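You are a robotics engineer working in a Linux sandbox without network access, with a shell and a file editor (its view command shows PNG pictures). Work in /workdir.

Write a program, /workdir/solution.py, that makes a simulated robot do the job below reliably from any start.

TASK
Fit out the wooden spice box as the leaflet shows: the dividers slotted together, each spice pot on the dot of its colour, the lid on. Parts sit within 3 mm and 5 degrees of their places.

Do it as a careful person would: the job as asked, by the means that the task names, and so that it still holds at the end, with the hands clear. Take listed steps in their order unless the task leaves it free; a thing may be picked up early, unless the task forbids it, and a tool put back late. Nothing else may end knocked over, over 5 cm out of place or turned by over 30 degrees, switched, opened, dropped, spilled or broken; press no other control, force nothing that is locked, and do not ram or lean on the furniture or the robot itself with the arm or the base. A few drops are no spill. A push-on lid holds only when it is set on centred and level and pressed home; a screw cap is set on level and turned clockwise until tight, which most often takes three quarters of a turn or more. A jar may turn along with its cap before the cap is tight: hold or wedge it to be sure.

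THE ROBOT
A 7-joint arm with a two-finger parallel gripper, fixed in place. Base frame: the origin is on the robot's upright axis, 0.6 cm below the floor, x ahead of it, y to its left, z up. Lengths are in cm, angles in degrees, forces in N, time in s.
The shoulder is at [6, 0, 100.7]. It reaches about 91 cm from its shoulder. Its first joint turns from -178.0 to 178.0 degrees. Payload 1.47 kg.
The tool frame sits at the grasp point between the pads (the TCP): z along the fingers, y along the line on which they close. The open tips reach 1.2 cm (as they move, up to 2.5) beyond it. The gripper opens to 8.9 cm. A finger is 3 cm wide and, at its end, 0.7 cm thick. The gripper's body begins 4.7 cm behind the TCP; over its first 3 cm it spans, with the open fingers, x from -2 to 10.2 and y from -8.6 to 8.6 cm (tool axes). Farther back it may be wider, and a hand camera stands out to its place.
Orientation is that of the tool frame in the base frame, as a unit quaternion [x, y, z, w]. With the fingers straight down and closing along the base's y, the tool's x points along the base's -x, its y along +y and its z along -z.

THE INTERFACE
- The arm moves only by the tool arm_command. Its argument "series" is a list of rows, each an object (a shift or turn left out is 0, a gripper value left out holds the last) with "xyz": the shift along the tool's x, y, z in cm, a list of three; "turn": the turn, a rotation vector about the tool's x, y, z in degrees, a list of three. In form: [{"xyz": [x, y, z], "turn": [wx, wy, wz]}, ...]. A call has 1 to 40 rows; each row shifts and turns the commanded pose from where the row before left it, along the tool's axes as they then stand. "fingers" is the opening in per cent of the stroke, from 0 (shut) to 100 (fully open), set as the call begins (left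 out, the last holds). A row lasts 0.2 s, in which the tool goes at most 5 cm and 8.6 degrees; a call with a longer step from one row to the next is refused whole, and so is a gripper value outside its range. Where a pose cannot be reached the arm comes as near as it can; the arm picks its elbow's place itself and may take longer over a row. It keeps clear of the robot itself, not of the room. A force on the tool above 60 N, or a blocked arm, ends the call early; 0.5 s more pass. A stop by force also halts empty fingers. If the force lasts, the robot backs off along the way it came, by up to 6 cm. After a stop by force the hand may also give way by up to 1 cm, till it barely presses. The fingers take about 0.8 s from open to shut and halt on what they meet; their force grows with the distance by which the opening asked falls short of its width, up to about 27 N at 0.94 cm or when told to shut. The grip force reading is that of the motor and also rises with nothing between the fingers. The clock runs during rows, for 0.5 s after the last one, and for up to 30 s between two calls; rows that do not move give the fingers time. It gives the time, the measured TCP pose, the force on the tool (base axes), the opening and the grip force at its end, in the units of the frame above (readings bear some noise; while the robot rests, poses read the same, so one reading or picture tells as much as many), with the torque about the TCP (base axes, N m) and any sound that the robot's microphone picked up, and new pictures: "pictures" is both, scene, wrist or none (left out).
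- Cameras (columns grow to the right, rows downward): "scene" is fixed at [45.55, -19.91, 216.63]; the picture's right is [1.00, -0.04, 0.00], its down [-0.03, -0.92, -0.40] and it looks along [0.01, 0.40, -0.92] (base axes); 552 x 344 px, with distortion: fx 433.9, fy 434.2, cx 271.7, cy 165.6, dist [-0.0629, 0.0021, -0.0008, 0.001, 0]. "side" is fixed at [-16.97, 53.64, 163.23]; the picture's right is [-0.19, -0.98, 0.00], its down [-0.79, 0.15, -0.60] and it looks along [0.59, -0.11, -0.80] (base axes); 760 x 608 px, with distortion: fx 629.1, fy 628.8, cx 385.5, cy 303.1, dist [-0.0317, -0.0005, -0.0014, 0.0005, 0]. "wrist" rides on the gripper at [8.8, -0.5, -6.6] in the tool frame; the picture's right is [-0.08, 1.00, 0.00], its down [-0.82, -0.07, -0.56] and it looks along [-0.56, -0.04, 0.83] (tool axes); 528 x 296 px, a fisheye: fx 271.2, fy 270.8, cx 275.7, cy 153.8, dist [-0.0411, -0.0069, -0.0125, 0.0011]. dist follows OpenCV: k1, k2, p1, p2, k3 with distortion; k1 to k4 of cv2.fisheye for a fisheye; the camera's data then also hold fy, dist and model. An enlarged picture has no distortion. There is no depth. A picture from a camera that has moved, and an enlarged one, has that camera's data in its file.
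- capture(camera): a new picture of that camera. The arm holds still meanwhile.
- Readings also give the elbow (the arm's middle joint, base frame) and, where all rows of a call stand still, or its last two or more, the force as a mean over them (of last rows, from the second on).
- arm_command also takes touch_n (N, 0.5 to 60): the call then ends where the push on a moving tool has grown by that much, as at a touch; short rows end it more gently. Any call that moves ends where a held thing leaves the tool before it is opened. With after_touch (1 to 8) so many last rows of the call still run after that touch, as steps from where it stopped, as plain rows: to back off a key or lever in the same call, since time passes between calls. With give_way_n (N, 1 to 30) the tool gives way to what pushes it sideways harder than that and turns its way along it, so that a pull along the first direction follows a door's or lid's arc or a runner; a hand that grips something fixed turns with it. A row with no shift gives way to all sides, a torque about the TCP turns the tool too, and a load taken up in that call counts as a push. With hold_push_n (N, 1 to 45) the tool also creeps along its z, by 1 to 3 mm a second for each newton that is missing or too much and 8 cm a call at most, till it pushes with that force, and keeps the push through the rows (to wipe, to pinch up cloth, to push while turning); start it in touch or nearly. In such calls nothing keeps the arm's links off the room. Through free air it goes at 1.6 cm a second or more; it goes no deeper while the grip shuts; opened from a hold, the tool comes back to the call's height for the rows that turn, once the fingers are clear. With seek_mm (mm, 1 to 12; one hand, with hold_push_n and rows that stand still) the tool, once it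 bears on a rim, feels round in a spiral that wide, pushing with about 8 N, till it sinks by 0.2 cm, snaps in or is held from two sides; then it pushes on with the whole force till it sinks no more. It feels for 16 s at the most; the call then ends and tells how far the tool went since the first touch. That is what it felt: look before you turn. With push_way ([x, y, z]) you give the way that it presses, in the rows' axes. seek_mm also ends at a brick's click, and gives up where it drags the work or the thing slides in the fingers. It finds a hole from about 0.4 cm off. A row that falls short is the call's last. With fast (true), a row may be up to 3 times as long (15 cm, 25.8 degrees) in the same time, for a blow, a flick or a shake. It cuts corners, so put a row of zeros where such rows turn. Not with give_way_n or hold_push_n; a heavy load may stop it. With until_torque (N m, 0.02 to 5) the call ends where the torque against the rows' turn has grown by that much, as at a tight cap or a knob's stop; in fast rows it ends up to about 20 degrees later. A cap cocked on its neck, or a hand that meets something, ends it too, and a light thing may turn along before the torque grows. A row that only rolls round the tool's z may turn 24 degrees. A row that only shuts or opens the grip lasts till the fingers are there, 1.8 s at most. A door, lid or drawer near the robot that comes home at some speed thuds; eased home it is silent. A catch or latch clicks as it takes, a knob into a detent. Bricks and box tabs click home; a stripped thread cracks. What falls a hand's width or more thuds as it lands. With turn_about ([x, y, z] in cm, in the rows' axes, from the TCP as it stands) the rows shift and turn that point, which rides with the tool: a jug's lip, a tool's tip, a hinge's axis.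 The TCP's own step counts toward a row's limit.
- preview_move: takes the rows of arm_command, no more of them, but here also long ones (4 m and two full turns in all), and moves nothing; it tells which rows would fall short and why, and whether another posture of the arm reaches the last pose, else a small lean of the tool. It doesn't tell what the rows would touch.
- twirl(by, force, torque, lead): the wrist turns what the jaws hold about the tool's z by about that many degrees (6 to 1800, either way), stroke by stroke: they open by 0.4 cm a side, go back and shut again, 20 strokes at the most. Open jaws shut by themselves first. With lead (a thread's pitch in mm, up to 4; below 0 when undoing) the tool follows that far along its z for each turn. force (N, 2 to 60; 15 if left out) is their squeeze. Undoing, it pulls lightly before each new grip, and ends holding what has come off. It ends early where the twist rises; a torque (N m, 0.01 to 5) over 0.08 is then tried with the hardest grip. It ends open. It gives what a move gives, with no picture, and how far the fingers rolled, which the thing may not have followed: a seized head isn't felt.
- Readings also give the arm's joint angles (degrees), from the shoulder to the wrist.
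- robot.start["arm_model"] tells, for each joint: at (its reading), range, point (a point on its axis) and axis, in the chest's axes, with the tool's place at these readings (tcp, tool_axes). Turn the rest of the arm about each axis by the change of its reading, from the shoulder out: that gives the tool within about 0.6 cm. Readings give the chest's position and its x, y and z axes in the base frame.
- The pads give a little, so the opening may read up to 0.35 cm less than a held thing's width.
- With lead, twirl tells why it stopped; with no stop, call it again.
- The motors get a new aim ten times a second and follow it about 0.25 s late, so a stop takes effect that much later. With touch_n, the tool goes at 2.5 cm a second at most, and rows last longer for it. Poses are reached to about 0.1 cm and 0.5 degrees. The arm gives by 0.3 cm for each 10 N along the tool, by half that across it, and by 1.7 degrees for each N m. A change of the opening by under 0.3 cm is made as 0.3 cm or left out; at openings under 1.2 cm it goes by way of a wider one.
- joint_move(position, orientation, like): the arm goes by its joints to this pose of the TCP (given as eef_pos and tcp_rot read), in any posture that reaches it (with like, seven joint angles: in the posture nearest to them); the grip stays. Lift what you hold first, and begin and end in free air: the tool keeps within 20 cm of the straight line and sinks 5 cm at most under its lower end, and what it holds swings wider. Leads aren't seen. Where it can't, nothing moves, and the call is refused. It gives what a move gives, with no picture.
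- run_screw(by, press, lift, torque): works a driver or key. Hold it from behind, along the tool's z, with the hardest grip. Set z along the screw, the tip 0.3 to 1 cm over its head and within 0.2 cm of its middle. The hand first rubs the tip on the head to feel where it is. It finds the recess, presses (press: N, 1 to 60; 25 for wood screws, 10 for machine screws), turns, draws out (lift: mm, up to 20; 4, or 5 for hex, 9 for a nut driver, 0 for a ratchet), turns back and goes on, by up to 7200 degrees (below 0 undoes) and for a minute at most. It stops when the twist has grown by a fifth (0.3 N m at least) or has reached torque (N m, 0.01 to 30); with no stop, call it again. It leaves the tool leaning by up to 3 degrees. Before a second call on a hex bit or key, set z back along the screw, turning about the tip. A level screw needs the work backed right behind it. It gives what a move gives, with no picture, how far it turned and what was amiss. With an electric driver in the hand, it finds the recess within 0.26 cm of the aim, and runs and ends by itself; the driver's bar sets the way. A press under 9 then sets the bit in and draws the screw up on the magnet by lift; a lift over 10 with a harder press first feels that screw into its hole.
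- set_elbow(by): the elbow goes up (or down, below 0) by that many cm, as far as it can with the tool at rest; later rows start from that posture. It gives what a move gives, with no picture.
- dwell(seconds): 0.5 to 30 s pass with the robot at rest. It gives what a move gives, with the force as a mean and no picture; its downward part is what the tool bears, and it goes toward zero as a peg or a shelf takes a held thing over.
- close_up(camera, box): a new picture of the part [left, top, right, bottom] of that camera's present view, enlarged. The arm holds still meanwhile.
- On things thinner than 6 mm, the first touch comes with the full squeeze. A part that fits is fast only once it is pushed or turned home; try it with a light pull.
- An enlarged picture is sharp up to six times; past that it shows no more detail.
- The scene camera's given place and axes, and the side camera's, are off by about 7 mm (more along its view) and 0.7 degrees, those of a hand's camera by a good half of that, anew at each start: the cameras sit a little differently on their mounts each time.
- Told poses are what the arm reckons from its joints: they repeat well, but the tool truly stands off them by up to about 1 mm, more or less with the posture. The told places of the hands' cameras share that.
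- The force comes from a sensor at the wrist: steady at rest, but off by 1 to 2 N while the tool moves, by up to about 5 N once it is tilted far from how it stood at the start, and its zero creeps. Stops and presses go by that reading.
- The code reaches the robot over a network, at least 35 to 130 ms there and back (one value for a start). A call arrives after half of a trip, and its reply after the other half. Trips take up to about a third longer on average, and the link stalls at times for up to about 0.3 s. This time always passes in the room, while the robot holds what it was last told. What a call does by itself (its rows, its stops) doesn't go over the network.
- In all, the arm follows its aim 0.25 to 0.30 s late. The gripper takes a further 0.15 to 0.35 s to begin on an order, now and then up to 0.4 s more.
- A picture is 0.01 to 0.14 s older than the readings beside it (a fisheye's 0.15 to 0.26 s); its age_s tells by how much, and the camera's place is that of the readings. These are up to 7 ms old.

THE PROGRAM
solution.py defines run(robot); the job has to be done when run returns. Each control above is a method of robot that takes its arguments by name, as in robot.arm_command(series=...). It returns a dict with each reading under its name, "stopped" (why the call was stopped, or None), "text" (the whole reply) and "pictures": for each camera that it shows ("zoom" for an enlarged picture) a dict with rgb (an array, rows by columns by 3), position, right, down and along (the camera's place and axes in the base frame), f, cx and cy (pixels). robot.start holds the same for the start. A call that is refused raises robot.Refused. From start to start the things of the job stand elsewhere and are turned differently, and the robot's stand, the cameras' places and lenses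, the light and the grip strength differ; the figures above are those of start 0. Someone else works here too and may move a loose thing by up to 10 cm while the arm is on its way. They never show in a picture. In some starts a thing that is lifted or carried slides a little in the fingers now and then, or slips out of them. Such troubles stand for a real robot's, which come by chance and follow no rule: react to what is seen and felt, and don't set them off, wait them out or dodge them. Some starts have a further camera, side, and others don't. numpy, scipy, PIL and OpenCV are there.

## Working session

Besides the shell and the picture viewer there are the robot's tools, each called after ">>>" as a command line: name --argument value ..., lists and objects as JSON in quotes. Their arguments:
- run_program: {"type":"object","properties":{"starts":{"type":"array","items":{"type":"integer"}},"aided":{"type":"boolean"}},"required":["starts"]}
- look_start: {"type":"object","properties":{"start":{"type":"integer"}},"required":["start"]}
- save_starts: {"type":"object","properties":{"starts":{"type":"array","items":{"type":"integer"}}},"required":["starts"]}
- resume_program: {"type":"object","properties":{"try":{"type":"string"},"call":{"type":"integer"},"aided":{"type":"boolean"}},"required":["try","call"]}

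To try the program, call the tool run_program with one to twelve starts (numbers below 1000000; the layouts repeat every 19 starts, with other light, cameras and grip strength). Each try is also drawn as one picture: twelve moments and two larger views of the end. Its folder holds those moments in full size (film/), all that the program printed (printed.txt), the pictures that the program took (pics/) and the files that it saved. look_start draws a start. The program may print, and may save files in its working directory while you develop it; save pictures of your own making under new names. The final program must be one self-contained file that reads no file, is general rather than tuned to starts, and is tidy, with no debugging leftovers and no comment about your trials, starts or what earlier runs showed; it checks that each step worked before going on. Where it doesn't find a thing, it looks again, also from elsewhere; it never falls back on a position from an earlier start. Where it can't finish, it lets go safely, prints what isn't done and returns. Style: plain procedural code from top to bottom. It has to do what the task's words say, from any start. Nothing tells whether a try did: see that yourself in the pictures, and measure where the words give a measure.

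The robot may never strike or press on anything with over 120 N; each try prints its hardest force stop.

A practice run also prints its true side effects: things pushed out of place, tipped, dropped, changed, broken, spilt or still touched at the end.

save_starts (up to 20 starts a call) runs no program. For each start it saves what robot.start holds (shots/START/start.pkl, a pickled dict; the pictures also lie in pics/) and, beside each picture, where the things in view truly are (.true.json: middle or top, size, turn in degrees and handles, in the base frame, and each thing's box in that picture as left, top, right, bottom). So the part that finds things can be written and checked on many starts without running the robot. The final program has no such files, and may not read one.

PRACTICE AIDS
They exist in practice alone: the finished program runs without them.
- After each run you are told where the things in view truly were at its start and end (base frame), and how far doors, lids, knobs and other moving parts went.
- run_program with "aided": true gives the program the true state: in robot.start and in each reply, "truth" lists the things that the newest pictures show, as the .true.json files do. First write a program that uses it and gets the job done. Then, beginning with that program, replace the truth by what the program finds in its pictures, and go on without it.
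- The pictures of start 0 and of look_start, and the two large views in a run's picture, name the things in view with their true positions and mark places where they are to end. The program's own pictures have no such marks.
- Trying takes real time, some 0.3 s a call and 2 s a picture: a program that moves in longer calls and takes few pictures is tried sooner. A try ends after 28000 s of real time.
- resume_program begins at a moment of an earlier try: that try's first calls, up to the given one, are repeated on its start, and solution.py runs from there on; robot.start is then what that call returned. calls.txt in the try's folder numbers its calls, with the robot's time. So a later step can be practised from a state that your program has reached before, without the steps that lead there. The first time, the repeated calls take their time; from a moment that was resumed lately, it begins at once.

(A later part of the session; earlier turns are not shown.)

View /workdir/runs/026_start4008/film.png

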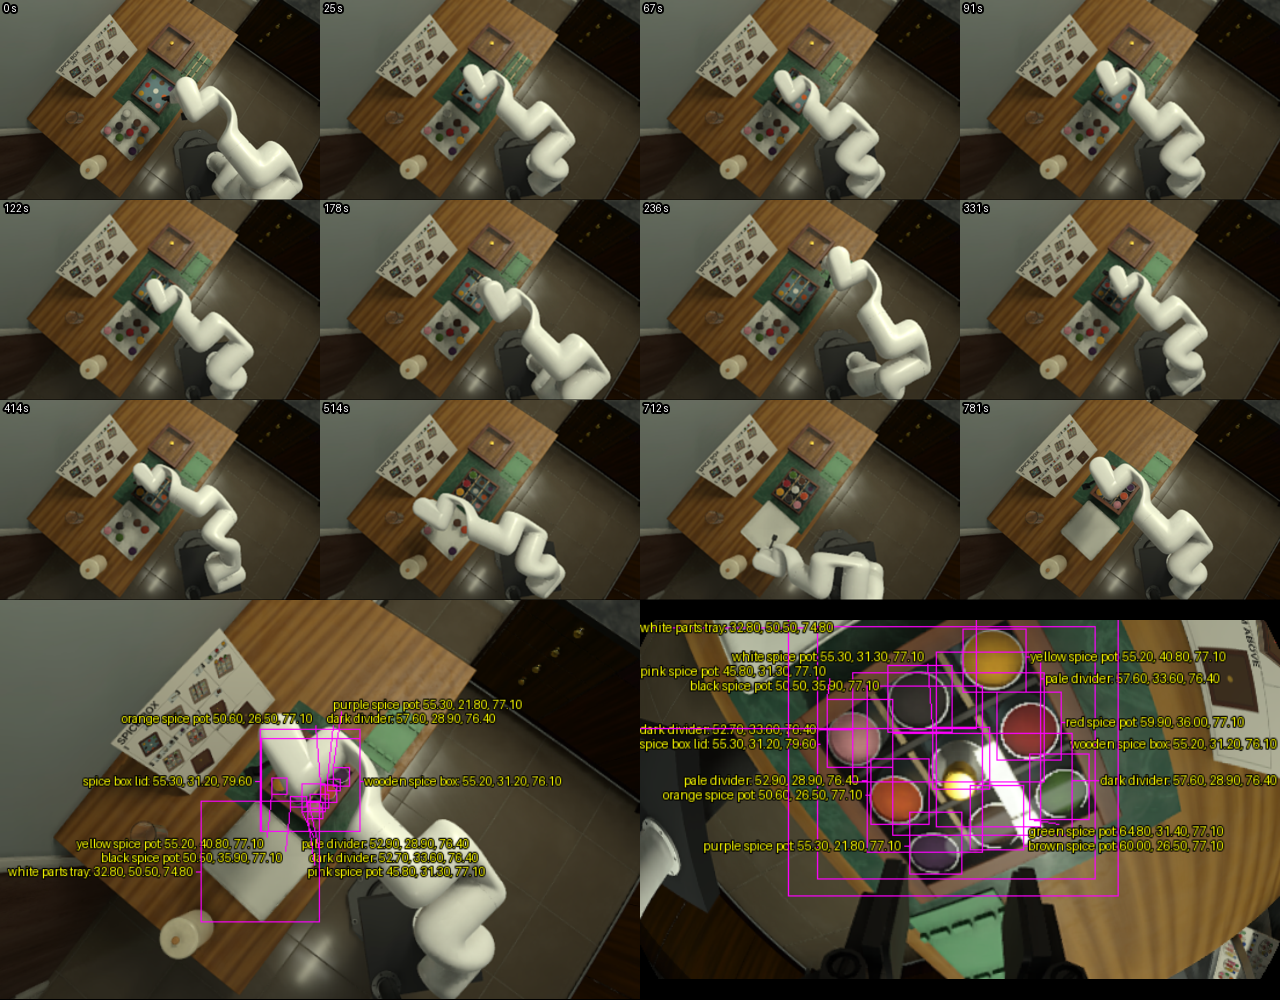

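```bash
cd /workdir && sed -n 420,900p solution.py
```

```text
    spokes = ring(count)
    return edge(middle + radius * spokes, spokes, np.cross(UP, spokes) * 0.08, change)


def trace(view, frame, edges, reach):
    """Finds a model's edges within reach of their places: pixels, normals in the picture, contrast."""
    points = moved(frame, edges[:, 0])
    across, along = edges[:, 1] @ frame[:3, :3].T, edges[:, 2] @ frame[:3, :3].T
    steps = np.linspace(-1.25 * reach, 1.25 * reach, 61)
    samples = points[:, None] + steps[:, None] * across[:, None]
    profile = np.mean([colours_at(view, samples + part * along[:, None]) for part in np.linspace(-1, 1, 7)], axis=0)
    per_step = np.median(norm(pixels(view, samples[:, 31]) - pixels(view, samples[:, 30]), axis=1))
    blur = max(1.2, 0.6 / per_step)
    slope = gaussian_filter1d(profile, blur, axis=1, order=1, mode="nearest") * blur * 2.5
    size = norm(edges[:, 3], axis=1, keepdims=True)
    signed = np.einsum("nsc,nc->ns", slope, edges[:, 3] / np.maximum(size, 1e-9))
    strength = np.where(size > 0, signed, norm(slope, axis=2))
    before, here, after = strength[:, 5:-7], strength[:, 6:-6], strength[:, 7:-5]
    peaks = np.where((here >= before) & (here > after), np.maximum(here, 0), 0)
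    pick = np.arange(len(points)), np.argmax(peaks >= 0.5 * peaks.max(axis=1, keepdims=True), axis=1)
    bend = np.maximum(2 * here[pick] - before[pick] - after[pick], 1e-6)
    offset = steps[6 + pick[1]] + np.clip((after[pick] - before[pick]) / bend, -1, 1) / 2 * (steps[1] - steps[0])
    tangent = pixels(view, points + along) - pixels(view, points - along)
    normal = tangent[:, ::-1] * (1, -1) / np.maximum(norm(tangent, axis=1, keepdims=True), 1e-9)
    return pixels(view, points + offset[:, None] * across), normal, peaks[pick]


def fit(views, guess, model, freedom, reaches=(0.6, 0.3, 0.15)):
    """Fits a model's edges to some pictures.

    model(view, frame) gives the edges in sight. freedom tells how far the guess may be off along and about
    each of its axes. Gives the pose and, for each picture, the share of the edges that lie where it puts them.
    """
    freedom = np.array(freedom, float)
    free = np.flatnonzero(freedom)

    def posed(values):
        change = np.zeros(6)
        change[free] = values * freedom[free]
        return guess @ pose(change[:3], change[3:])

    def misses(values):
        frame = posed(values)
        return np.concatenate([np.sum((pixels(views[index], moved(frame, points)) - spots) * normals, axis=1)
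                               for index, points, spots, normals, _ in traces])

    values, shares = np.zeros(len(free)), np.zeros(len(views))
    for reach in reaches:
        models = [model(view, posed(values)) for view in views]
        traces = [(index, edges[:, 0], *trace(views[index], posed(values), edges, reach))
                  for index, edges in enumerate(models) if len(edges) >= 10]
        if not traces:
            return guess, np.zeros(len(views))
        owner = np.concatenate([[index] * len(points) for index, points, *_ in traces])
        clear = np.concatenate([contrast > 2.5 for *_, contrast in traces])
        per_cm = np.array([view.f / norm(place(posed(values)) - place(view.camera)) for view in views])[owner]
        for widen in (4, 2, 1, 1, 1):
            weights = 1.5 * clear / np.hypot(1, misses(values) / np.maximum(0.5, 0.2 * reach * per_cm) / widen)
            values = least_squares(lambda values: np.r_[weights * misses(values), values], values, method="lm").x
    hits = clear & (np.abs(misses(values)) < np.maximum(1.0, reach / 2 * per_cm))
    for index in set(owner):
        shares[index] = hits[owner == index].mean()
    return posed(values), shares

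# ---------------------------------------------------------------- the box

def solids_of(part, frame):
    return [moved(frame, solid) for solid in part.solids]


def dot_edges(view, box, solids=()):
    edges = np.vstack([circle_edge(dot_of(colour), DOT_RADIUS, 32, np.subtract(COLOURS["floor"], rgb))
                       for colour, rgb in SPICES.items()])
    wall = block((WALL_IN - 0.2, WALL_OUT), (-WALL_OUT, WALL_OUT), (0, WALL_TOP))
    walls = [moved(box @ side, wall) for side in four_sides()]
    return edges[in_sight(view, moved(box, edges[:, 0]), [*solids, *walls])]


def wall_edges(view, box, solids):
    """The outline of the wooden walls against the floor and against the surroundings."""
    edges = []
    for side in four_sides():
        eye = moved(inv(box @ side), place(view.camera))
        inner = (WALL_IN, 0 if eye[0] < WALL_IN else WALL_TOP)
        outer = max([(WALL_OUT, WALL_TOP), (BOX_HALF, LEDGE_TOP), (BOX_HALF, -FLOOR)],
                    key=lambda corner: (corner[0] - eye[0]) / (eye[2] - corner[1]))
        cells = np.add.outer((-PITCH, 0, PITCH), np.linspace(-1.8, 1.8, 5)).ravel()
        for (x, z), ys, sign in ((inner, cells, -1), (outer, np.linspace(-9.5, 9.5, 20), 1)):
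            edges.append(edge(moved(side, block([x], ys, [z])), sign * side[:3, 0], 0.3 * side[:3, 1], COOLER))
    edges = np.vstack(edges)
    return edges[in_sight(view, moved(box, edges[:, 0]), solids)]


def box_pattern(fitted):
    """The box from above, with some parts in it."""
    x, y = grid(WALL_OUT, WALL_OUT, 2)
    pattern = np.where((np.maximum(abs(x), abs(y)) < WALL_IN)[..., None], COLOURS["floor"], COLOURS["wood"])
    for colour, rgb in SPICES.items():
        pattern[np.hypot(x - dot_of(colour)[0], y - dot_of(colour)[1]) < DOT_RADIUS] = rgb
    for part in fitted:
        local = moved(inv(part.seat), np.dstack([x, y, 0 * x]))
        distance = abs(local[..., 1]) if part.kind == "divider" else norm(local[..., :2], axis=-1)
        pattern[distance < part.width / 2] = {**SPICES, **COLOURS}[part.colour]
    return tinted(cv2.GaussianBlur(np.float32(pattern), (0, 0), 0.8))


def spot_empty_box(view):
    """Looks for the nine dots anywhere in a picture, at any height at which a table may be."""
    eye, along = place(view.camera), view.camera[:3, 2]
    matches = []
    for height in (66, 72, 78, 84):
        distance = (eye[2] - height) / max(-along[2], 0.5)
        matches += search(view, np.r_[(eye + along * distance)[:2], height], min(75, 0.6 * distance),
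                          range(0, 360, 10), box_pattern([]), 2, tinted, method=cv2.TM_CCOEFF_NORMED)
    score, box = max(matches, key=lambda entry: entry[0])
    box, (share,) = fit([view], box, dot_edges, (9, 9, 15, 0, 0, 15), (1.2, 0.9, 0.6, 0.5))
    return box if score > 0.4 and share > 0.6 else None


def find_box(job):
    """Finds the box with the fixed cameras or the hand's, moving the arm aside in between."""
    start = job.robot.start["pictures"]
    heading = outward(job, place(job.tool))
    high = max(job.tool[2, 3], job.shoulder[2] + 14)
    rise_to(job, high)
    for swing in (0, 45, -45, -90, 90):
        goal = hand(moved(level(job.shoulder, heading + swing), (36, 0, high - job.shoulder[2])), heading + swing, 40)
        try:
            note(job, job.robot.joint_move(position=place(goal).tolist(), like=posture(job, goal).tolist(),
                                           orientation=Rotation.from_matrix(goal[:3, :3]).as_quat().tolist()))
        except job.robot.Refused:
            continue
        set_fingers(job, OPEN)
        for camera in sorted(start):
            height, width = start[camera]["rgb"].shape[:2]
            box = spot_empty_box(look(job, 45) if camera == "wrist" else close_up(job, camera, (0, 0, width, height)))
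            if box is not None:
                job.box, job.table = box, box[2, 3] - FLOOR
                if calibrate(job):
                    return True
                rise_to(job, high)
    return False


def calibrate(job):
    """Works out the box's pose and how the hand camera truly sits, from the dots seen from several sides."""
    sightings = []
    for distance, turn, lean in ((36, 0, 15), (28, -80, 0), (30, -60, 30), (21, 0, 0), (30, 60, 30), (28, 80, 0)):
        view = look_at(job, place(job.box), distance, turn, lean)
        if view is None:
            continue
        box, (share,) = fit([view], job.box, dot_edges, (3, 3, 3, 2, 2, 5), (1.2, 0.6, 0.3, 0.2))
        if share < 0.8:
            box, sightings = spot_empty_box(view), []
            if box is None:
                return False
            box, (share,) = fit([view], box, dot_edges, (3, 3, 3, 2, 2, 5))
        job.box, job.table = level(place(box), yaw_of(box)), box[2, 3] - FLOOR
        sightings.append((view, box))
    if len(sightings) < 4:
        return False
    dots = np.array([dot_of(colour) for colour in SPICES])

    def misses(values):
        error, box = pose(values[:3], values[3:6]), job.box @ level(values[6:9], values[9])
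        return np.concatenate([values[:6] / 2] + [
            (pixels(view, moved(view.camera @ inv(view.camera @ error) @ box, dots))
             - pixels(view, moved(seen, dots))).ravel() for view, seen in sightings])

    result = least_squares(misses, np.zeros(10), loss="soft_l1")
    if result.fun.std() > 1.5:
        return False
    job.camera_error = job.camera_error @ pose(result.x[:3], result.x[3:6])
    job.box = job.box @ level(result.x[6:9], result.x[9])
    job.table = job.box[2, 3] - FLOOR
    learn_colours(job, sightings)
    return True


def learn_colours(job, sightings):
    """Takes the spices' colours from the dots, and the other colours as this light and camera tint them."""
    seen = {colour: np.median([colours_at(view, moved(box, dot_of(colour) + ring(12))) for view, box in sightings],
                              axis=(0, 1)) for colour in SPICES}
    cast = np.sum(list(seen.values()), axis=0) / np.sum(list(SPICES.values()), axis=0)
    job.colours = {**seen, **{colour: cast * rgb for colour, rgb in COLOURS.items()}}


# ---------------------------------------------------------------- seeing the parts

def unlike(job, rgb, colour):
    """How far colours in a picture are from a named colour as this camera shows it."""
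    return norm(tinted(rgb) - tinted(job.colours[colour]), axis=-1)


def divider_edges(part, eye):
    """The long edges of a divider's top, and the outline of its ends."""
    xs = np.linspace(-9.0, 9.0, 46)
    xs = xs[abs(abs(xs) - PITCH / 2) > 0.7]
    inward = np.negative(COOLER if part.colour == "pale" else (0, 1, 0.5))
    edges = []
    for sign in (-1, 1):
        edges.append(edge(block(xs, [sign * DIVIDER_THICK / 2], [0]), (0, sign, 0), (0.2, 0, 0)))
        x, z = max([(DIVIDER_HALF - 0.4, 0), (DIVIDER_HALF, -0.4), (DIVIDER_HALF, 0.4 - DIVIDER_HIGH)],
                   key=lambda corner: (corner[0] - sign * eye[0]) / (eye[2] - corner[1]))
        edges.append(edge(block([sign * x], np.linspace(-0.18, 0.18, 7), [z]), (-sign, 0, 0), (0, 0.05, 0), inward))
    return edges


def rim_edge(top, count):
    """The outside of a pot's rim, which stands out against the dark inside of the box."""
    return circle_edge(top, POT_RADIUS + 0.03, count, (-1, -1, -1))


def part_edges(view, part, frame, hidden=()):
    """The edges of a part's top that are in sight."""
    eye = moved(inv(frame), place(view.camera))
    if part.kind == "pot":
        edges = [circle_edge((0, 0, 0), POT_MOUTH, 72, (1, 1, 1))]
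        if norm(place(frame) - place(view.tool)) < 3:  # in the hand, over the box
            edges.append(rim_edge((0, 0, 0), 72))
    elif part.kind == "lid":
        edges = [edge(moved(side, block([x], np.linspace(-8.5, 8.5, 24), [0])), sign * side[:3, 0], 0.35 * side[:3, 1])
                 for side in four_sides() for x, sign in ((LID_WINDOW, -1), (BOX_HALF, 1))]
        knob = circle_edge(UP * (KNOB_HIGH - 0.5), KNOB_RADIUS, 48) * np.c_[[1, -1, 1, 1]]
        edges.append(knob[knob[:, 1] @ eye > 0])
    else:
        edges = divider_edges(part, eye)
    edges = np.vstack(edges)
    return edges[in_sight(view, moved(frame, edges[:, 0]), hidden)]


def box_edges(job, view, box, hidden=()):
    """The edges of the box and of the pots in it that are in sight."""
    solids = [*hidden, *(solid for part in job.fitted for solid in solids_of(part, box @ part.seat))]
    edges = [dot_edges(view, box, solids), wall_edges(view, box, solids)]
    for part in job.fitted:
        if part.kind == "pot":
            rim = rim_edge(place(part.sits), 24)
            edges.append(rim[in_sight(view, moved(box, rim[:, 0]), hidden)])
    return np.vstack(edges)


def track_box(job, view, hidden=()):
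    """Brings the box's pose up to date from a picture; False if it is not where it was."""
    box, (share,) = fit([view], job.box, lambda view, box: box_edges(job, view, box, hidden), (0.2, 0.2, 0, 0, 0, 0.5))
    if share > 0.45:
        job.box = box
    return share > 0.45


def find_box_again(job):
    """Looks for the box round the place where it was."""
    for turn in (0, 70, -70):
        view = look_at(job, place(job.box), 38, turn, 22)
        if view is None:
            continue
        (_, top), = search(view, moved(job.box, UP * 2.5), 14, yaw_of(job.box) + np.arange(-44, 45, 2),
                           box_pattern(job.fitted), 2, tinted, method=cv2.TM_CCOEFF_NORMED)
        box, (share,) = fit([view], raised(top, -2.5), lambda view, box: box_edges(job, view, box),
                            (1, 1, 0, 0, 0, 4), (0.9, 0.6, 0.3, 0.2))
        if share > 0.5:
            job.box = box
            return True
    return False


def watch_box(job, part):
    """Takes a picture of the whole box, following it if it has been moved; False if it can't be found."""
    for attempt in range(3):
        view = look_at(job, place(job.box), 36, lean=20)
        if view and track_box(job, view, solids_of(part, job.box @ part.seat)):
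            job.overview = view
            return True
        if not find_box_again(job):
            break
    return False


def measure(views, part, guess, freedom, least=0.45):
    """The exact pose of a part near a guess, or None if the pictures show less than a share of its edges there."""
    best, best_score = None, least
    nudges = np.diag(freedom)[np.array(freedom) > (0.2, 0.2, 0.2, 2, 2, 2)]
    for nudge in [np.zeros(6), *nudges, *-nudges, *2 * nudges, *-2 * nudges]:
        start = guess @ pose(nudge[:3], nudge[3:])
        frame, shares = fit(views, start, lambda view, frame: part_edges(view, part, frame), freedom, FINE)
        score = shares.min() - 0.02 * (norm(place(frame) - place(guess)) / max(*freedom[:3], 0.25)) ** 2
        if score > best_score:
            best, best_score = frame, score + 0.02
        if best_score > 0.8:
            break
    return best


def spot_rings(view, middle, reach, radius):
    """Level rings within reach of a point and as high as it, the clearest first."""
    image, points = plan(view, level(middle), reach + radius + 0.5, 8)
    slopes = np.stack(np.gradient(cv2.GaussianBlur(shade(image), (0, 0), 0.6), axis=(1, 0)), axis=-1)
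    votes = 0
    for spoke in ring(32)[:16, :2]:
        across, along = (norm(slopes @ way, axis=-1) for way in (spoke, spoke[::-1] * (1, -1)))
        vote = maximum_filter((across - along) / (across + along + 0.04), 2)
        for sign in (-8, 8):
            votes += np.roll(vote, np.int32(np.round(sign * radius * spoke)), axis=(1, 0)) / 32
    peaks = (votes == maximum_filter(votes, 25)) & (votes > 0.52) & (norm(points - middle, axis=-1) < reach)
    peaks &= in_sight(view, points)
    return [level(point) for point in points[peaks][np.argsort(-votes[peaks])]]


def is_mouth(view, frame):
    """Whether a picture shows a pot's mouth at a pose: unlike the bare base, it has a dark groove round the spice."""
    points = ring(96)[:, None] * np.arange(1.2, POT_RADIUS + 0.16, 0.07)[:, None]
    spokes = shade(colours_at(view, moved(frame, points))).reshape(24, 4, -1, 3).mean(axis=(1, 3))
    banks = np.minimum(np.maximum.accumulate(spokes, axis=1), np.maximum.accumulate(spokes[:, ::-1], axis=1)[:, ::-1])
    return np.median((banks - spokes)[:, :-4].max(axis=1)) > 0.11


def hue(rgb):
    """Colours on a scale on which the camera's white balance matters little."""
    return np.log(rgb + 8 + 0.8 * np.mean(rgb, axis=-1, keepdims=True)) @ [[1, -0.3, 0.05], [-1, -0.3, 0.05], [0, 0.6, 0.05]]


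def spot_pots(job, view, colour, middle, reach):
    """Upright pots of one colour. The nine colours are shared out among the pots in sight; the others are noted."""
    pots = spot_rings(view, middle, reach, POT_MOUTH + 0.03)
    spice = np.vstack([ring(12) * 0.6, ring(12) * 1.2]) - UP * 0.3
    hues = [hue(np.median(colours_at(view, moved(pot, spice)), axis=0)) for pot in pots]
    gaps = np.reshape([norm(seen - hue(job.colours[name])) for seen in hues for name in SPICES], (-1, len(SPICES)))
    shared = dict(zip(*linear_sum_assignment(np.minimum(gaps, 0.3) ** 2)))
    wanted = list(SPICES).index(colour)
    picked = [index for index in np.argsort(gaps[:, wanted])
              if shared.get(index, wanted) == wanted and gaps[index, wanted] < 0.2]
    job.pots = [pot for index, pot in enumerate(pots) if index not in picked]
    return [pots[index] for index in picked]


def stripes(job, rgb, colour):
    """How well the spots of a plan, five to the cm, look like the top of a divider that runs along its rows."""
    shades = shade(rgb)
    contrast = np.min([norm(shades - np.roll(shades, step, axis=0), axis=2) for step in (-3, 3)], axis=0)
    return contrast / (contrast + 0.1) / (1 + (unlike(job, rgb, colour) / 0.25) ** 4)


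def spot_dividers(job, view, colour, middle, reach):
    """Upright dividers of one colour: narrow stripes of that colour and of the right length."""
    x, _ = grid(DIVIDER_HALF + 3, 0, 5)
    pattern = np.where(abs(x) < DIVIDER_HALF, 1, -1) / np.sum(abs(x) < DIVIDER_HALF)
    matches = search(view, middle, reach, np.arange(0, 180, 1.5), pattern, 5, lambda rgb: stripes(job, rgb, colour), 3)
    return [frame for score, frame in matches if score > 0.55]


def refine_divider(job, views, colour, frame):
    """Takes a divider's line from the last of some pictures, which is from straight above, and its ends from all."""
    (_, frame), = search(views[-1], place(frame), 1.4, yaw_of(frame) + np.arange(-6, 6.1, 0.5), np.ones((1, 75)), 5,
                         lambda rgb: stripes(job, rgb, colour))
    x, y = grid(24, 0.6, 5)
    points = moved(frame, np.dstack([x, y, 0 * x]))
    votes = sum((stripes(job, colours_at(view, points), colour)[3] - 0.4) * in_sight(view, points[3]) for view in views)
    return frame @ pose((x[3, np.convolve(votes, np.ones(int(10 * DIVIDER_HALF) + 1), "same").argmax()], 0, 0))


def spot_lids(job, view, middle, reach):
    """Brass rings of the knob's size with a square frame round them."""
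    def outlines(rgb):
        sizes = norm(np.gradient(shade(rgb), axis=(1, 0)), axis=-1)
        return np.dstack((sizes - sizes[::-1]) / (sizes.sum(axis=0) + 0.05))

    x, y = grid(BOX_HALF + 1, BOX_HALF + 1, 4)
    sides = sum((abs(abs(x) - half) < 0.25) & (abs(y) < half) for half in (LID_WINDOW, BOX_HALF))
    pattern = np.dstack([sides, sides.T]) / sides.sum() / 2
    matches = [search(view, place(knob) - UP * KNOB_HIGH, 0.5, np.arange(0, 90, 1.5), pattern, 4, outlines)[0]
               for knob in spot_rings(view, middle + UP * KNOB_HIGH, reach, KNOB_RADIUS - 0.07)
               if norm(hue(colours_at(view, moved(knob, ring(8) * 0.6)).mean(axis=0)) - hue(job.colours["brass"])) < 0.2]
    return [frame for score, frame in matches if score > 0.25]


def same_spot(part, frame, other):
    """Whether two poses are too close to be those of two parts."""
    return norm(place(inv(other) @ frame) / ((6, 1, 1) if part.kind == "divider" else 1)) < 1.8


def is_fitted(job, part, frame):
    """Whether a pose is that of a like part which is in its seat already."""
    return tilt_of(frame) < 30 and any(same_spot(part, frame, job.box @ other.seat)
                                       for other in job.fitted if other.kind == part.kind)


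def spot(job, view, part, middle, reach=24):
    """Where a picture seems to show a part standing within reach of a point."""
    floor = np.r_[middle[:2], job.table]
    if part.kind == "pot":
        frames = spot_pots(job, view, part.colour, floor + UP * (TRAY_FLOOR + POT_HIGH), reach)
    elif part.kind == "lid":
        frames = spot_lids(job, view, floor + UP * LID_HIGH, reach)
    else:
        frames = spot_dividers(job, view, part.colour, floor + UP * (REST_FLOOR + DIVIDER_HIGH), reach)
    return [frame for frame in frames if not is_fitted(job, part, frame)]


# ---------------------------------------------------------------- seeing a part that has fallen

def marks_of(part):
    """Marks on a part: what is seen there, the place from the part's middle, the way along an edge,
    the normals of the faces that meet there, and the mark's weight when both of them are in sight."""
    x, y, z = np.eye(3)
    top = part.high / 2 * z
    marks = []
    if part.kind == "pot":
        spokes = ring(16)
        for before, spoke, after in zip(np.roll(spokes, 1, axis=0), spokes, np.roll(spokes, -1, axis=0)):
            rim, way = POT_RADIUS * spoke, np.cross(z, spoke)
            marks += [(EDGE, 0.98 * rim + top, way, z, spoke, 1), (EDGE, rim - top, way, -z, spoke, 0.7),
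                      (PAINT, rim / 2 + top, x, z, z, 0.6), (METAL, rim / 2 - top, x, -z, -z, 0.4)]
            for along in (-1.5, -0.5, 0.5, 1.5):
                marks += [(EDGE, rim + along * z, z, before + spoke, spoke + after, 0.2)]
            marks += [(METAL, rim + along * z, x, spoke, spoke, 0.4) for along in (-1.4, 1.4)]
    elif part.kind == "lid":
        for out, along in product(ring(4), (-8, -4, 0, 4, 8)):
            way = np.cross(z, out)
            marks += [(EDGE, BOX_HALF * out + along * way + top, way, z, out, 1),
                      (EDGE, LID_WINDOW * out + along * way + top, way, z, z, 1),
                      (EDGE, BOX_HALF * out + along * way - top, way, -z, out, 0)]
        knob = top + (KNOB_HIGH - 0.5) * z
        for spoke in ring(10):
            marks += [(EDGE, knob + KNOB_RADIUS * spoke, np.cross(z, spoke), z, spoke, 0),
                      (PAINT, knob + 0.6 * spoke, x, z, z, 1)]
    else:
        notch = (0.4, 1.1) if part.colour == "pale" else (-0.4, -1.1)
        for face, sign in product((y, -y), (1, -1)):
            middle = DIVIDER_THICK / 2 * face
            for along in (-8.7, -6.9, -5, -1.7, 0, 1.7, 5, 6.9, 8.7):
                marks += [(EDGE, middle + along * x + sign * top, x, face, sign * z, 0.8),
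                          (PAINT, middle + along * x + sign * z, x, face, face, 0.6),
                          (PAINT, along * x + sign * top, x, sign * z, sign * z, 0.2)]
            marks += [(EDGE, middle + sign * DIVIDER_HALF * x + up * z, z, face, sign * x, 0.4) for up in (-0.8, 0, 0.8)]
            marks += [(EDGE, middle + (sign * PITCH / 2 + side) * x + up * z, z, face, face, 0.7)
                      for side, up in product((-0.36, 0.36), notch)]
    return [np.float32(column) for column in zip(*marks)]


def evidence(job, view, part, hidden):
    """Maps of a picture's edges, of the part's colour and of bare metal: a coarse and a fine set."""
    slopes = np.stack(np.gradient(cv2.GaussianBlur(shade(view.rgb), (0, 0), 1), axis=(1, 0)), axis=-1)
    sizes = [norm(slopes @ way[:2], axis=-1) for way in ring(24)]
    maps = [np.maximum(sizes[index + 6] - 1.5 * sizes[index], 0) / (sizes[index + 6] + 0.04) for index in range(12)]
    gaps = [norm(hue(view.rgb) - hue(job.colours[colour]), axis=-1) for colour in (part.colour, "white")]
    maps = np.float32(np.dstack(maps + [1 / (1 + (gap / 0.12) ** 4) for gap in gaps]))
    sets = []
    for layers in (cv2.blur(cv2.dilate(maps, np.ones((5, 5))), (7, 7)), cv2.GaussianBlur(maps, (0, 0), 0.8)):
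        layers = layers - cv2.blur(layers, (81, 81))
        sets.append(layers * clear_of(view, hidden)[..., None])
    return sets


def likeness(views, maps, marks, frames):
    """How well each of many poses agrees with the pictures."""
    kinds, *vectors, weights = marks
    total = np.zeros(len(frames))
    for view, layers in zip(views, maps):
        local = np.float32(inv(view.camera) @ frames).transpose(1, 0, 2)[:3]
        points, ways, first, second = (local[..., :3] @ column.T for column in vectors)
        points += local[..., 3:]
        first, second = (np.sum(points * normals, axis=0) < 0 for normals in (first, second))
        rays = points[:2] / points[2]
        direction = np.rint(np.arctan2(*(ways[:2] - rays * ways[2])[::-1]) * (12 / np.pi)).astype(int) % 12
        columns, rows = (np.clip(ray * view.f + middle + 0.5, 0, size - 1).astype(int)
                         for ray, middle, size in zip(rays, view.middle, layers.shape[1::-1]))
        found = layers[rows, columns, np.where(kinds == EDGE, direction, kinds.astype(int))]
        total += np.sum(found * np.where(first & second, weights, first ^ second), axis=1)
    return total / len(views)


def poses(places, turns):
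    frames = np.tile(np.eye(4), (len(places), 1, 1))
    frames[:, :3, :3], frames[:, :3, 3] = turns.as_matrix(), places
    return frames


def ways_to_lie(job, part, where, count):
    """Random poses in which a part may have come to rest round a point."""
    chance = job.chance
    roll = np.where(chance.random(count) < 0.3, chance.uniform(-180, 180, count), chance.choice([-90, 0, 90], count))
```

```bash
cd /workdir && sed -n 900,1250p solution.py
```

```text
    roll = np.where(chance.random(count) < 0.3, chance.uniform(-180, 180, count), chance.choice([-90, 0, 90], count))
    spread, heights, pitch = {"pot": (9, 2.3 + chance.exponential(1, count), 0),
                              "divider": (5, chance.uniform(0.3, 5.6, count), 7),
                              "lid": (3, chance.uniform(1.7, 7, count), 6)}[part.kind]
    if part.kind == "lid":
        roll = chance.normal(0, pitch, count)
    turns = Rotation.from_euler("ZYX", np.c_[chance.uniform(0, 360, count), chance.normal(0, pitch, count), roll], True)
    return poses(np.c_[chance.normal(where[:2], spread, (count, 2)), job.table + heights], turns)


def changes_since(job, part):
    """Takes again the pictures from before a part was taken, as maps: 1 where something is new, -1 where not."""
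    changes = []
    for old in part.pictures:
        if travel(job, old.tool):
            new = look(job)
            spots = np.dstack(np.meshgrid(*map(np.arange, old.rgb.shape[1::-1])))
            points = moved(old.camera, 37 * np.dstack([(spots - old.middle) / old.f, np.ones(spots.shape[:2])]))
            gap = norm(cv2.GaussianBlur(shade(colours_at(new, points)) - shade(old.rgb), (0, 0), 2), axis=-1)
            gap = cv2.blur(np.minimum(gap / 0.08, 2) - 1, (9, 9)) * clear_of(old, [*part.stood, *new.fingers])
            changes.append(SimpleNamespace(**{**vars(old), "rgb": np.dstack([gap] * 3)}))
    return changes


def novelty(changes, marks, frames):
    """How far each of many poses lies where something is new, from -1 to 1."""
    points = 0.7 * marks[1][::len(marks[1]) // 13] @ frames[:, :3, :3].transpose(0, 2, 1) + frames[:, None, :3, 3]
    return np.clip(sum(colours_at(change, points)[..., 0].mean(axis=1) for change in changes), -1, 1)


def shaken(job, part, frame, size, rate):
    """Improves a pose by trying small changes, and the part turned over; gives the score and the pose."""
    for _ in range(3):
        shakes = job.chance.normal(0, size, (100, 6)) * (job.chance.random((100, 6)) < 0.5) * part.shake
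        shakes[:2] = 0
        shakes[1, 3] = 0 if part.kind == "lid" else 180
        batch = frame @ poses(shakes[:, :3], Rotation.from_rotvec(shakes[:, 3:], degrees=True))
        scores = rate(batch)
        frame = batch[scores.argmax()]
    return scores.max(), frame


def spot_fallen(job, views, changes, part, where):
    """Scores and poses at which some pictures show a part, however it lies; the best come first."""
    def rate(frames, maps, marks):
        return likeness(views, maps, marks, frames) + 5 * novelty(changes, marks, frames) * len(marks[0]) / count

    hidden = []
    if part.kind == "pot":
        hidden += [moved(pot, drum(POT_RADIUS + 0.25, -0.4, 0)) for pot in job.pots if is_mouth(views[0], pot)]
        hidden.append(moved(job.box, dot_of(part.colour) + drum(DOT_RADIUS + 0.2, 0, 0)))
    coarse, fine = zip(*(evidence(job, view, part, hidden) for view in views))
    marks, to_top = marks_of(part), pose(UP * part.high / 2)
    count = len(marks[0])
    chosen = job.chance.permutation(count)[:55]
    frames = []
    for _ in range(250):
        batch = ways_to_lie(job, part, where, 2000)
        batch = batch[np.argsort(-rate(batch, coarse, [column[chosen] for column in marks]))[:100]]
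        frames += list(batch[np.argsort(-rate(batch, coarse, marks))[:2]])
    for size, maps, kept in ((0.5, coarse, 120), (0.3, coarse, 60), (0.2, fine, 30), (0.1, fine, 15), (0.05, fine, 8)):
        found = [shaken(job, part, frame, size, lambda batch: rate(batch, maps, marks)) for frame in frames]
        scores, frames = [], []
        for score, frame in sorted(found, key=lambda entry: -entry[0]):
            known = any(norm((frame - other)[:3, 2:] * (2, 1)) < 0.7 for other in frames)
            crowded = sum(same_spot(part, frame, other) for other in frames) >= kept // 5
            if len(frames) < kept and not (known or crowded or is_fitted(job, part, frame @ to_top)):
                scores.append(score)
                frames.append(frame)
    paints = likeness(views, fine, [column[marks[0] == PAINT] for column in marks], np.array(frames))
    return [(score, frame @ to_top) for score, paint, frame in zip(scores, paints, frames)
            if score > part.plain and (paint > 0.8 or part.kind == "pot" and tilt_of(frame) > 50)]


def right_way_round(job, part, frame):
    """Settles which end of a fallen part is its top, where the two look alike.

    A divider doesn't land on its head. The white pot is looked at from near by, or taken to lie as it was laid down.
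    """
    ways = sorted((frame, frame @ pose(-UP * part.high, (180, 0, 0))), key=tilt_of)
    if part.colour != "white":
        return ways[0] if part.kind == "divider" and tilt_of(ways[0]) < 55 else frame
    view = look_at(job, place(ways[0]), 22) if tilt_of(ways[0]) < 55 else None
    if view:
        return ways[0] if is_mouth(view, ways[0]) else ways[1]
    return frame if part.laid is None else max(ways, key=lambda way: way[:3, 2] @ part.laid[:3, 2])


# ---------------------------------------------------------------- taking a part

def prism_of(part, frame):
    """A standing part as an obstacle: the pose of its top, its half sizes and the radius of its corners."""
    return frame, {"divider": (DIVIDER_HALF, DIVIDER_THICK / 2, 0), "pot": (0, 0, POT_RADIUS),
                   "lid": (BOX_HALF, BOX_HALF, 0)}[part.kind]


def obstacles_known(job):
    prisms = [prism_of(part, job.box @ part.seat) for part in job.fitted]
    prisms += [(pot, (0, 0, POT_RADIUS)) for pot in job.pots]
    for side, (outer, top) in product(four_sides(), ((WALL_OUT, WALL_TOP), (BOX_HALF, LEDGE_TOP))):
        prisms.append((job.box @ side @ pose(((WALL_IN + outer) / 2, 0, top)), ((outer - WALL_IN) / 2, outer, 0)))
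    return prisms


def room_at(points, prisms):
    """The least gap, up to 1 cm, between some points and some obstacles."""
    gaps = [1.0]
    for frame, sizes in prisms:
        local = (points - frame[:3, 3]) @ frame[:3, :3]
        beyond = np.abs(local[:, :2]) - sizes[:2]
        aside = norm(np.maximum(beyond, 0), axis=1) + np.minimum(beyond.max(axis=1), 0) - sizes[2]
        gaps.append(np.maximum(aside, local[:, 2]).min())
    return min(gaps)


def room_for_hand(job, goal, opening, prisms):
    """The least gap between the hand at a pose and the table or some obstacles."""
    fingers = [(x, sign * (opening / 2 + out), tip_reach(opening) - back)
               for x in (-1.5, -0.5, 0.5, 1.5) for sign in (-1, 1) for back, out in FINGER_OUTLINE]
    body = moved(goal, np.vstack([block((-2, 2), np.linspace(-7, 7, 6), [-4.7]), block((6, 10.2), (-3, 0, 3), [-4.7]),
                                  block([-4.5], (-3, 0, 3), (-9, -13, -17))]))
    return min(room_at(np.vstack([moved(goal, fingers), body]), prisms), body[:, 2].min() - job.table - 1.6)


def grip_pose(part, frame, yaw, lean):
    """Where the hand holds a part to seat it: the finger tips stay above the dividers and walls of the box."""
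    facing = frame @ level((0, 0, 0), yaw - yaw_of(frame))
    if part.kind == "pot":
        return facing @ hand((0, 0, -1.05), 0, lean) @ pose((0, 0, -tip_reach(part.width) - 0.02 * lean))
    if part.kind == "lid":
        return facing @ hand((0, 0, KNOB_HIGH - 0.7), 0, lean) @ pose((0, 0, -1.3))
    return facing @ hand((1.0, 0, -0.8), 0, lean) @ pose((0, 0, -1.4))


def in_hand(part, frame, grip):
    """A part's pose in the hand. A pot is round, so its frame is turned to face the camera."""
    held = inv(grip) @ frame
    if part.kind == "pot":
        held = held @ level((0, 0, 0), bearing(held[0, :2]))
    held[1, 3] -= moved(held, -UP * part.high / 2)[1]
    return held


def seats_for(job, part, held, spare):
    """The ways round that a held part can be seated within the arm's reach."""
    seats = [part.seat @ level((0, 0, 0), turn) for turn in part.turns]
    return [seat for seat in seats
            if all(in_reach(job, raised(job.box @ seat @ inv(held), up), spare) for up in (0, part.entry))]


def choose_grip(job, part, frame):
    """The hand's best pose on a standing part, or None if it is out of reach."""
    heading, prisms = outward(job, place(frame)), obstacles_known(job)
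    yaws = [yaw_of(frame), yaw_of(frame) + 180] if part.kind == "divider" else heading + np.arange(-130, 131, 10)
    choices = []
    for yaw, spare in product(yaws, (1.2, 0.4)):
        for lean in range(21 if part.kind == "lid" else 0, 66, 3):
            grip = grip_pose(part, frame, yaw, lean)
            if (all(in_reach(job, raised(grip, up), spare) for up in (0, 7))
                    and seats_for(job, part, in_hand(part, frame, grip), spare)):
                cost = abs(wrap(yaw - heading)) + 6 * lean - 200 * spare
                if part.kind == "pot":
                    towards_box = abs(wrap(yaw - bearing(place(job.box) - place(frame))))
                    cost += 1.5 * towards_box - 500 * room_for_hand(job, grip, part.opening + 0.4, prisms)
                choices.append((cost, yaw, lean))
                break
    return grip_pose(part, frame, *min(choices)[1:]) if choices else None


def approach(job, part, view, frame):
    """Brings the open fingers over a part, looking again on the way; gives the part's pose and the grip, or None."""
    turning, least = (0, 0.25) if part.kind == "pot" else (2, 0.45)
    frame = measure([view], part, frame, (0.3, 0.3, 0, 0, 0, turning), least)
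    grip = None if frame is None else choose_grip(job, part, frame)
    if grip is None:
        return None
    set_fingers(job, part.opening)
    for height in (next(up for up in (14, 12, 10, 7) if in_reach(job, raised(grip, up), 0.4)), HOVER):
        if not travel(job, raised(grip, height)):
            return None
        views = [view, look(job)]
        seen = refine_divider(job, views, part.colour, frame) if part.kind == "divider" and height > HOVER else frame
        seen = measure(views, part, seen, (0.2, 0.2, 0.25, 0, 0, turning), least)
        if seen is None or part.kind == "pot" and not is_mouth(views[-1], seen):
            return None
        frame, grip = seen, seen @ inv(frame) @ grip
    return frame, grip


def holds(job):
    return job.holding is not None and abs(job.readings["width"] - job.holding) < 0.35


def way_out(grip):
    """The steepest way up that leads along the pads."""
    way = UP - grip[:3, 1] * grip[2, 1]
    return way / norm(way)


def let_go(job, opening=None):
    set_fingers(job, opening or job.holding + 0.7)
    job.holding = None
    shift_by(job, way_out(job.tool) * HOVER, 0.8)


def lift(job, part, held):
    """Lifts a gripped part to the height at which it is carried; gives its pose in the hand, or None."""
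    if holds(job):
        shift_by(job, UP * 2, 0.5)
        lowest = np.vstack(solids_of(part, job.tool @ held))[:, 2].min()
        rise_to(job, job.tool[2, 3] + (job.box @ part.seat)[2, 3] - part.high + part.entry - lowest)
    return held if holds(job) else None


def pick_up(job, part, frame, grip, width):
    """Takes a part from under the open fingers; gives its pose in the hand, or None."""
    opening, way = job.readings["width"], way_out(grip)
    job.left_at, job.taken_at = place(frame), grip
    if glide(job, pose(way * HOVER) @ grip):
        shift_by(job, -way * HOVER, LEAST_SHIFT, touch_n=3.5)
    job.shut_on = norm(place(job.tool) - place(grip)) < 0.7
    if job.shut_on:
        set_fingers(job, SHUT)
        job.holding = width
    held = lift(job, part, in_hand(part, frame, job.tool))
    if held is None:
        let_go(job, opening)
    return held


def take_standing(job, part, middle):
    """Looks for a part that stands near a point and takes it; gives whether it was there, and its pose in the hand."""
    view = look_at(job, middle, 37)
    for frame in spot(job, view, part, middle) if view else []:
        found = approach(job, part, view, frame)
        if found:
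            job.sources[part.kind].append(found[0])
            part.stood, part.pictures = solids_of(part, found[0]), [view, job.overview]
            return True, pick_up(job, part, *found, part.width)
    rise_to(job, job.table + 30)
    return False, None


# ---------------------------------------------------------------- seating a part

def choose_seat(job, part, held):
    """Of the ways round that a part may sit, the one that suits the arm best."""
    def cost(seat):
        goal = job.box @ seat @ inv(held)
        return abs(wrap(yaw_of(goal) - yaw_of(job.tool))) + abs(wrap(yaw_of(goal) - outward(job, place(goal))))

    return min(seats_for(job, part, held, 1.0) or seats_for(job, part, held, 0) or [part.seat], key=cost)


def look_in_hand(job, part, held, freedom):
    """Measures a held part and the box in one picture; gives the pose in the hand and whether the box was there."""
    view = look(job, 45 if part.kind == "lid" else 32)
    frame = measure([view], part, view.tool @ held, freedom)
    if frame is None:
        frame = view.tool @ held
    return inv(view.tool) @ frame, track_box(job, view, solids_of(part, frame))


def line_up(job, part, seat, held):
    """Steers a held part over its seat by eye; gives its pose in the hand, or None if it or the box is gone."""
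    freedom = {"divider": (0, 0.1, 0, 0, 0, 0.5), "pot": (0.4, 0.1, 0.3, 0, 0, 0), "lid": (0.3, 0.3, 0.2, 1, 1, 2)}
    if part.kind == "divider":  # its end shows clearly against the floor, but not against the wall
        if not glide(job, raised(job.box @ seat, part.entry + 0.3) @ inv(held) @ pose((-4, 0, 0)), 2.5):
            return None
        held, _ = look_in_hand(job, part, held, (0.5, 0.1, 0, 0, 0, 0.5))
    for attempt in range(8):
        if not glide(job, raised(job.box @ seat, part.entry) @ inv(held), 2.5) or not holds(job):
            return None
        held, box_seen = look_in_hand(job, part, held, freedom[part.kind])
        off = np.vstack(solids_of(part, job.tool @ held)) - np.vstack(solids_of(part, job.box @ seat))
        if not box_seen:
            if not find_box_again(job) or not travel(job, raised(job.box @ seat, part.entry) @ inv(held)):
                return None
        elif norm(off[:, :2], axis=1).max() < part.play * (1 + attempt / 4):
            return held
    return None


def rub_in(job):
    """Moves a part that has caught on an edge round in small circles, under a light push."""
    circles = [pose(radius * spoke) @ job.aim for radius in (0.2, 0.3) for spoke in ring(12)]
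    follow(job, [job.aim] * 4 + circles + [job.aim] * 3, hold_push_n=3, push_way=(-job.aim[2, :3]).tolist())


def put_in(job, part, held):
    """Carries a part to its seat and lets it go there; False if it did not go in."""
    seat = choose_seat(job, part, held)
    for attempt in range(3):
        lined_up = line_up(job, part, seat, held) if holds(job) else None
        job.left_at = place(job.tool)
        if lined_up is None:
            continue
        held = lined_up
        home = (job.box @ seat @ inv(held))[2, 3]
        feel_down(job, home - 0.2, 3.5)
        if job.tool[2, 3] > home + part.engaged and holds(job):
            rub_in(job)
            feel_down(job, min(home, job.tool[2, 3]) - LEAST_SHIFT, 3.5)
        if job.tool[2, 3] < home + part.engaged:
            let_go(job)
            return True
        rise_to(job, home + part.entry)
    return False


def press_home(job, part):
    """Presses on the middle of a seated part with the shut fingers; tells whether it is down."""
    top = moved(job.box @ part.seat, UP * (KNOB_HIGH if part.kind == "lid" else 0))
    goal = hand(top + UP * tip_reach(SHUT), yaw_of(job.tool))
    glide(job, raised(goal, 3))
    set_fingers(job, SHUT)
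    if not feel_down(job, goal[2, 3] - 0.9, 3):
        follow(job, [job.aim] * 10, hold_push_n=10)
    proud = job.tool[2, 3] - goal[2, 3]
    rise_to(job, goal[2, 3] + HOVER)
    return abs(proud) < 0.4


def shows_seated(job, view, part):
    """Whether a picture of the box shows a divider or a pot in its seat."""
    seat = job.box @ part.seat
    if part.kind == "divider":
        frame = measure([view], part, seat, (0.3, 0.3, 0, 0, 0, 2))
        return frame is not None and abs(place(inv(seat) @ frame)[1]) < 0.25
    frame, (share,) = fit([view], seat, lambda view, frame: rim_edge((0, 0, 0), 72), (0.3, 0.3, 0, 0, 0, 0), FINE)
    part.sits = inv(job.box) @ frame
    return share > 0.65 and norm(place(frame) - place(seat)) < 0.22


def is_seated(job, part):
    """Checks a divider or a pot in the last picture of the box and, in doubt, from near by."""
    if shows_seated(job, job.overview, part):
        return True
    seat = job.box @ part.seat
    view = look_at(job, place(seat), 24, lean=22)
    return view is not None and track_box(job, view, solids_of(part, seat)) and shows_seated(job, view, part)


def is_shut(job, lid):
    """Looks at the lid from two sides and tells whether it is down all round."""
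    seat = job.box @ lid.seat
    views = [view for view in (look_at(job, place(seat), 30, turn, 0, 38) for turn in (-70, 70)) if view]
    frame = measure(views, lid, seat, (0.3, 0.3, 0.3, 2, 2, 2)) if views else None
    return frame is not None and norm(place(inv(seat) @ frame) / (0.6, 0.6, 0.3)) < 1 and tilt_of(frame) < 1.5
```

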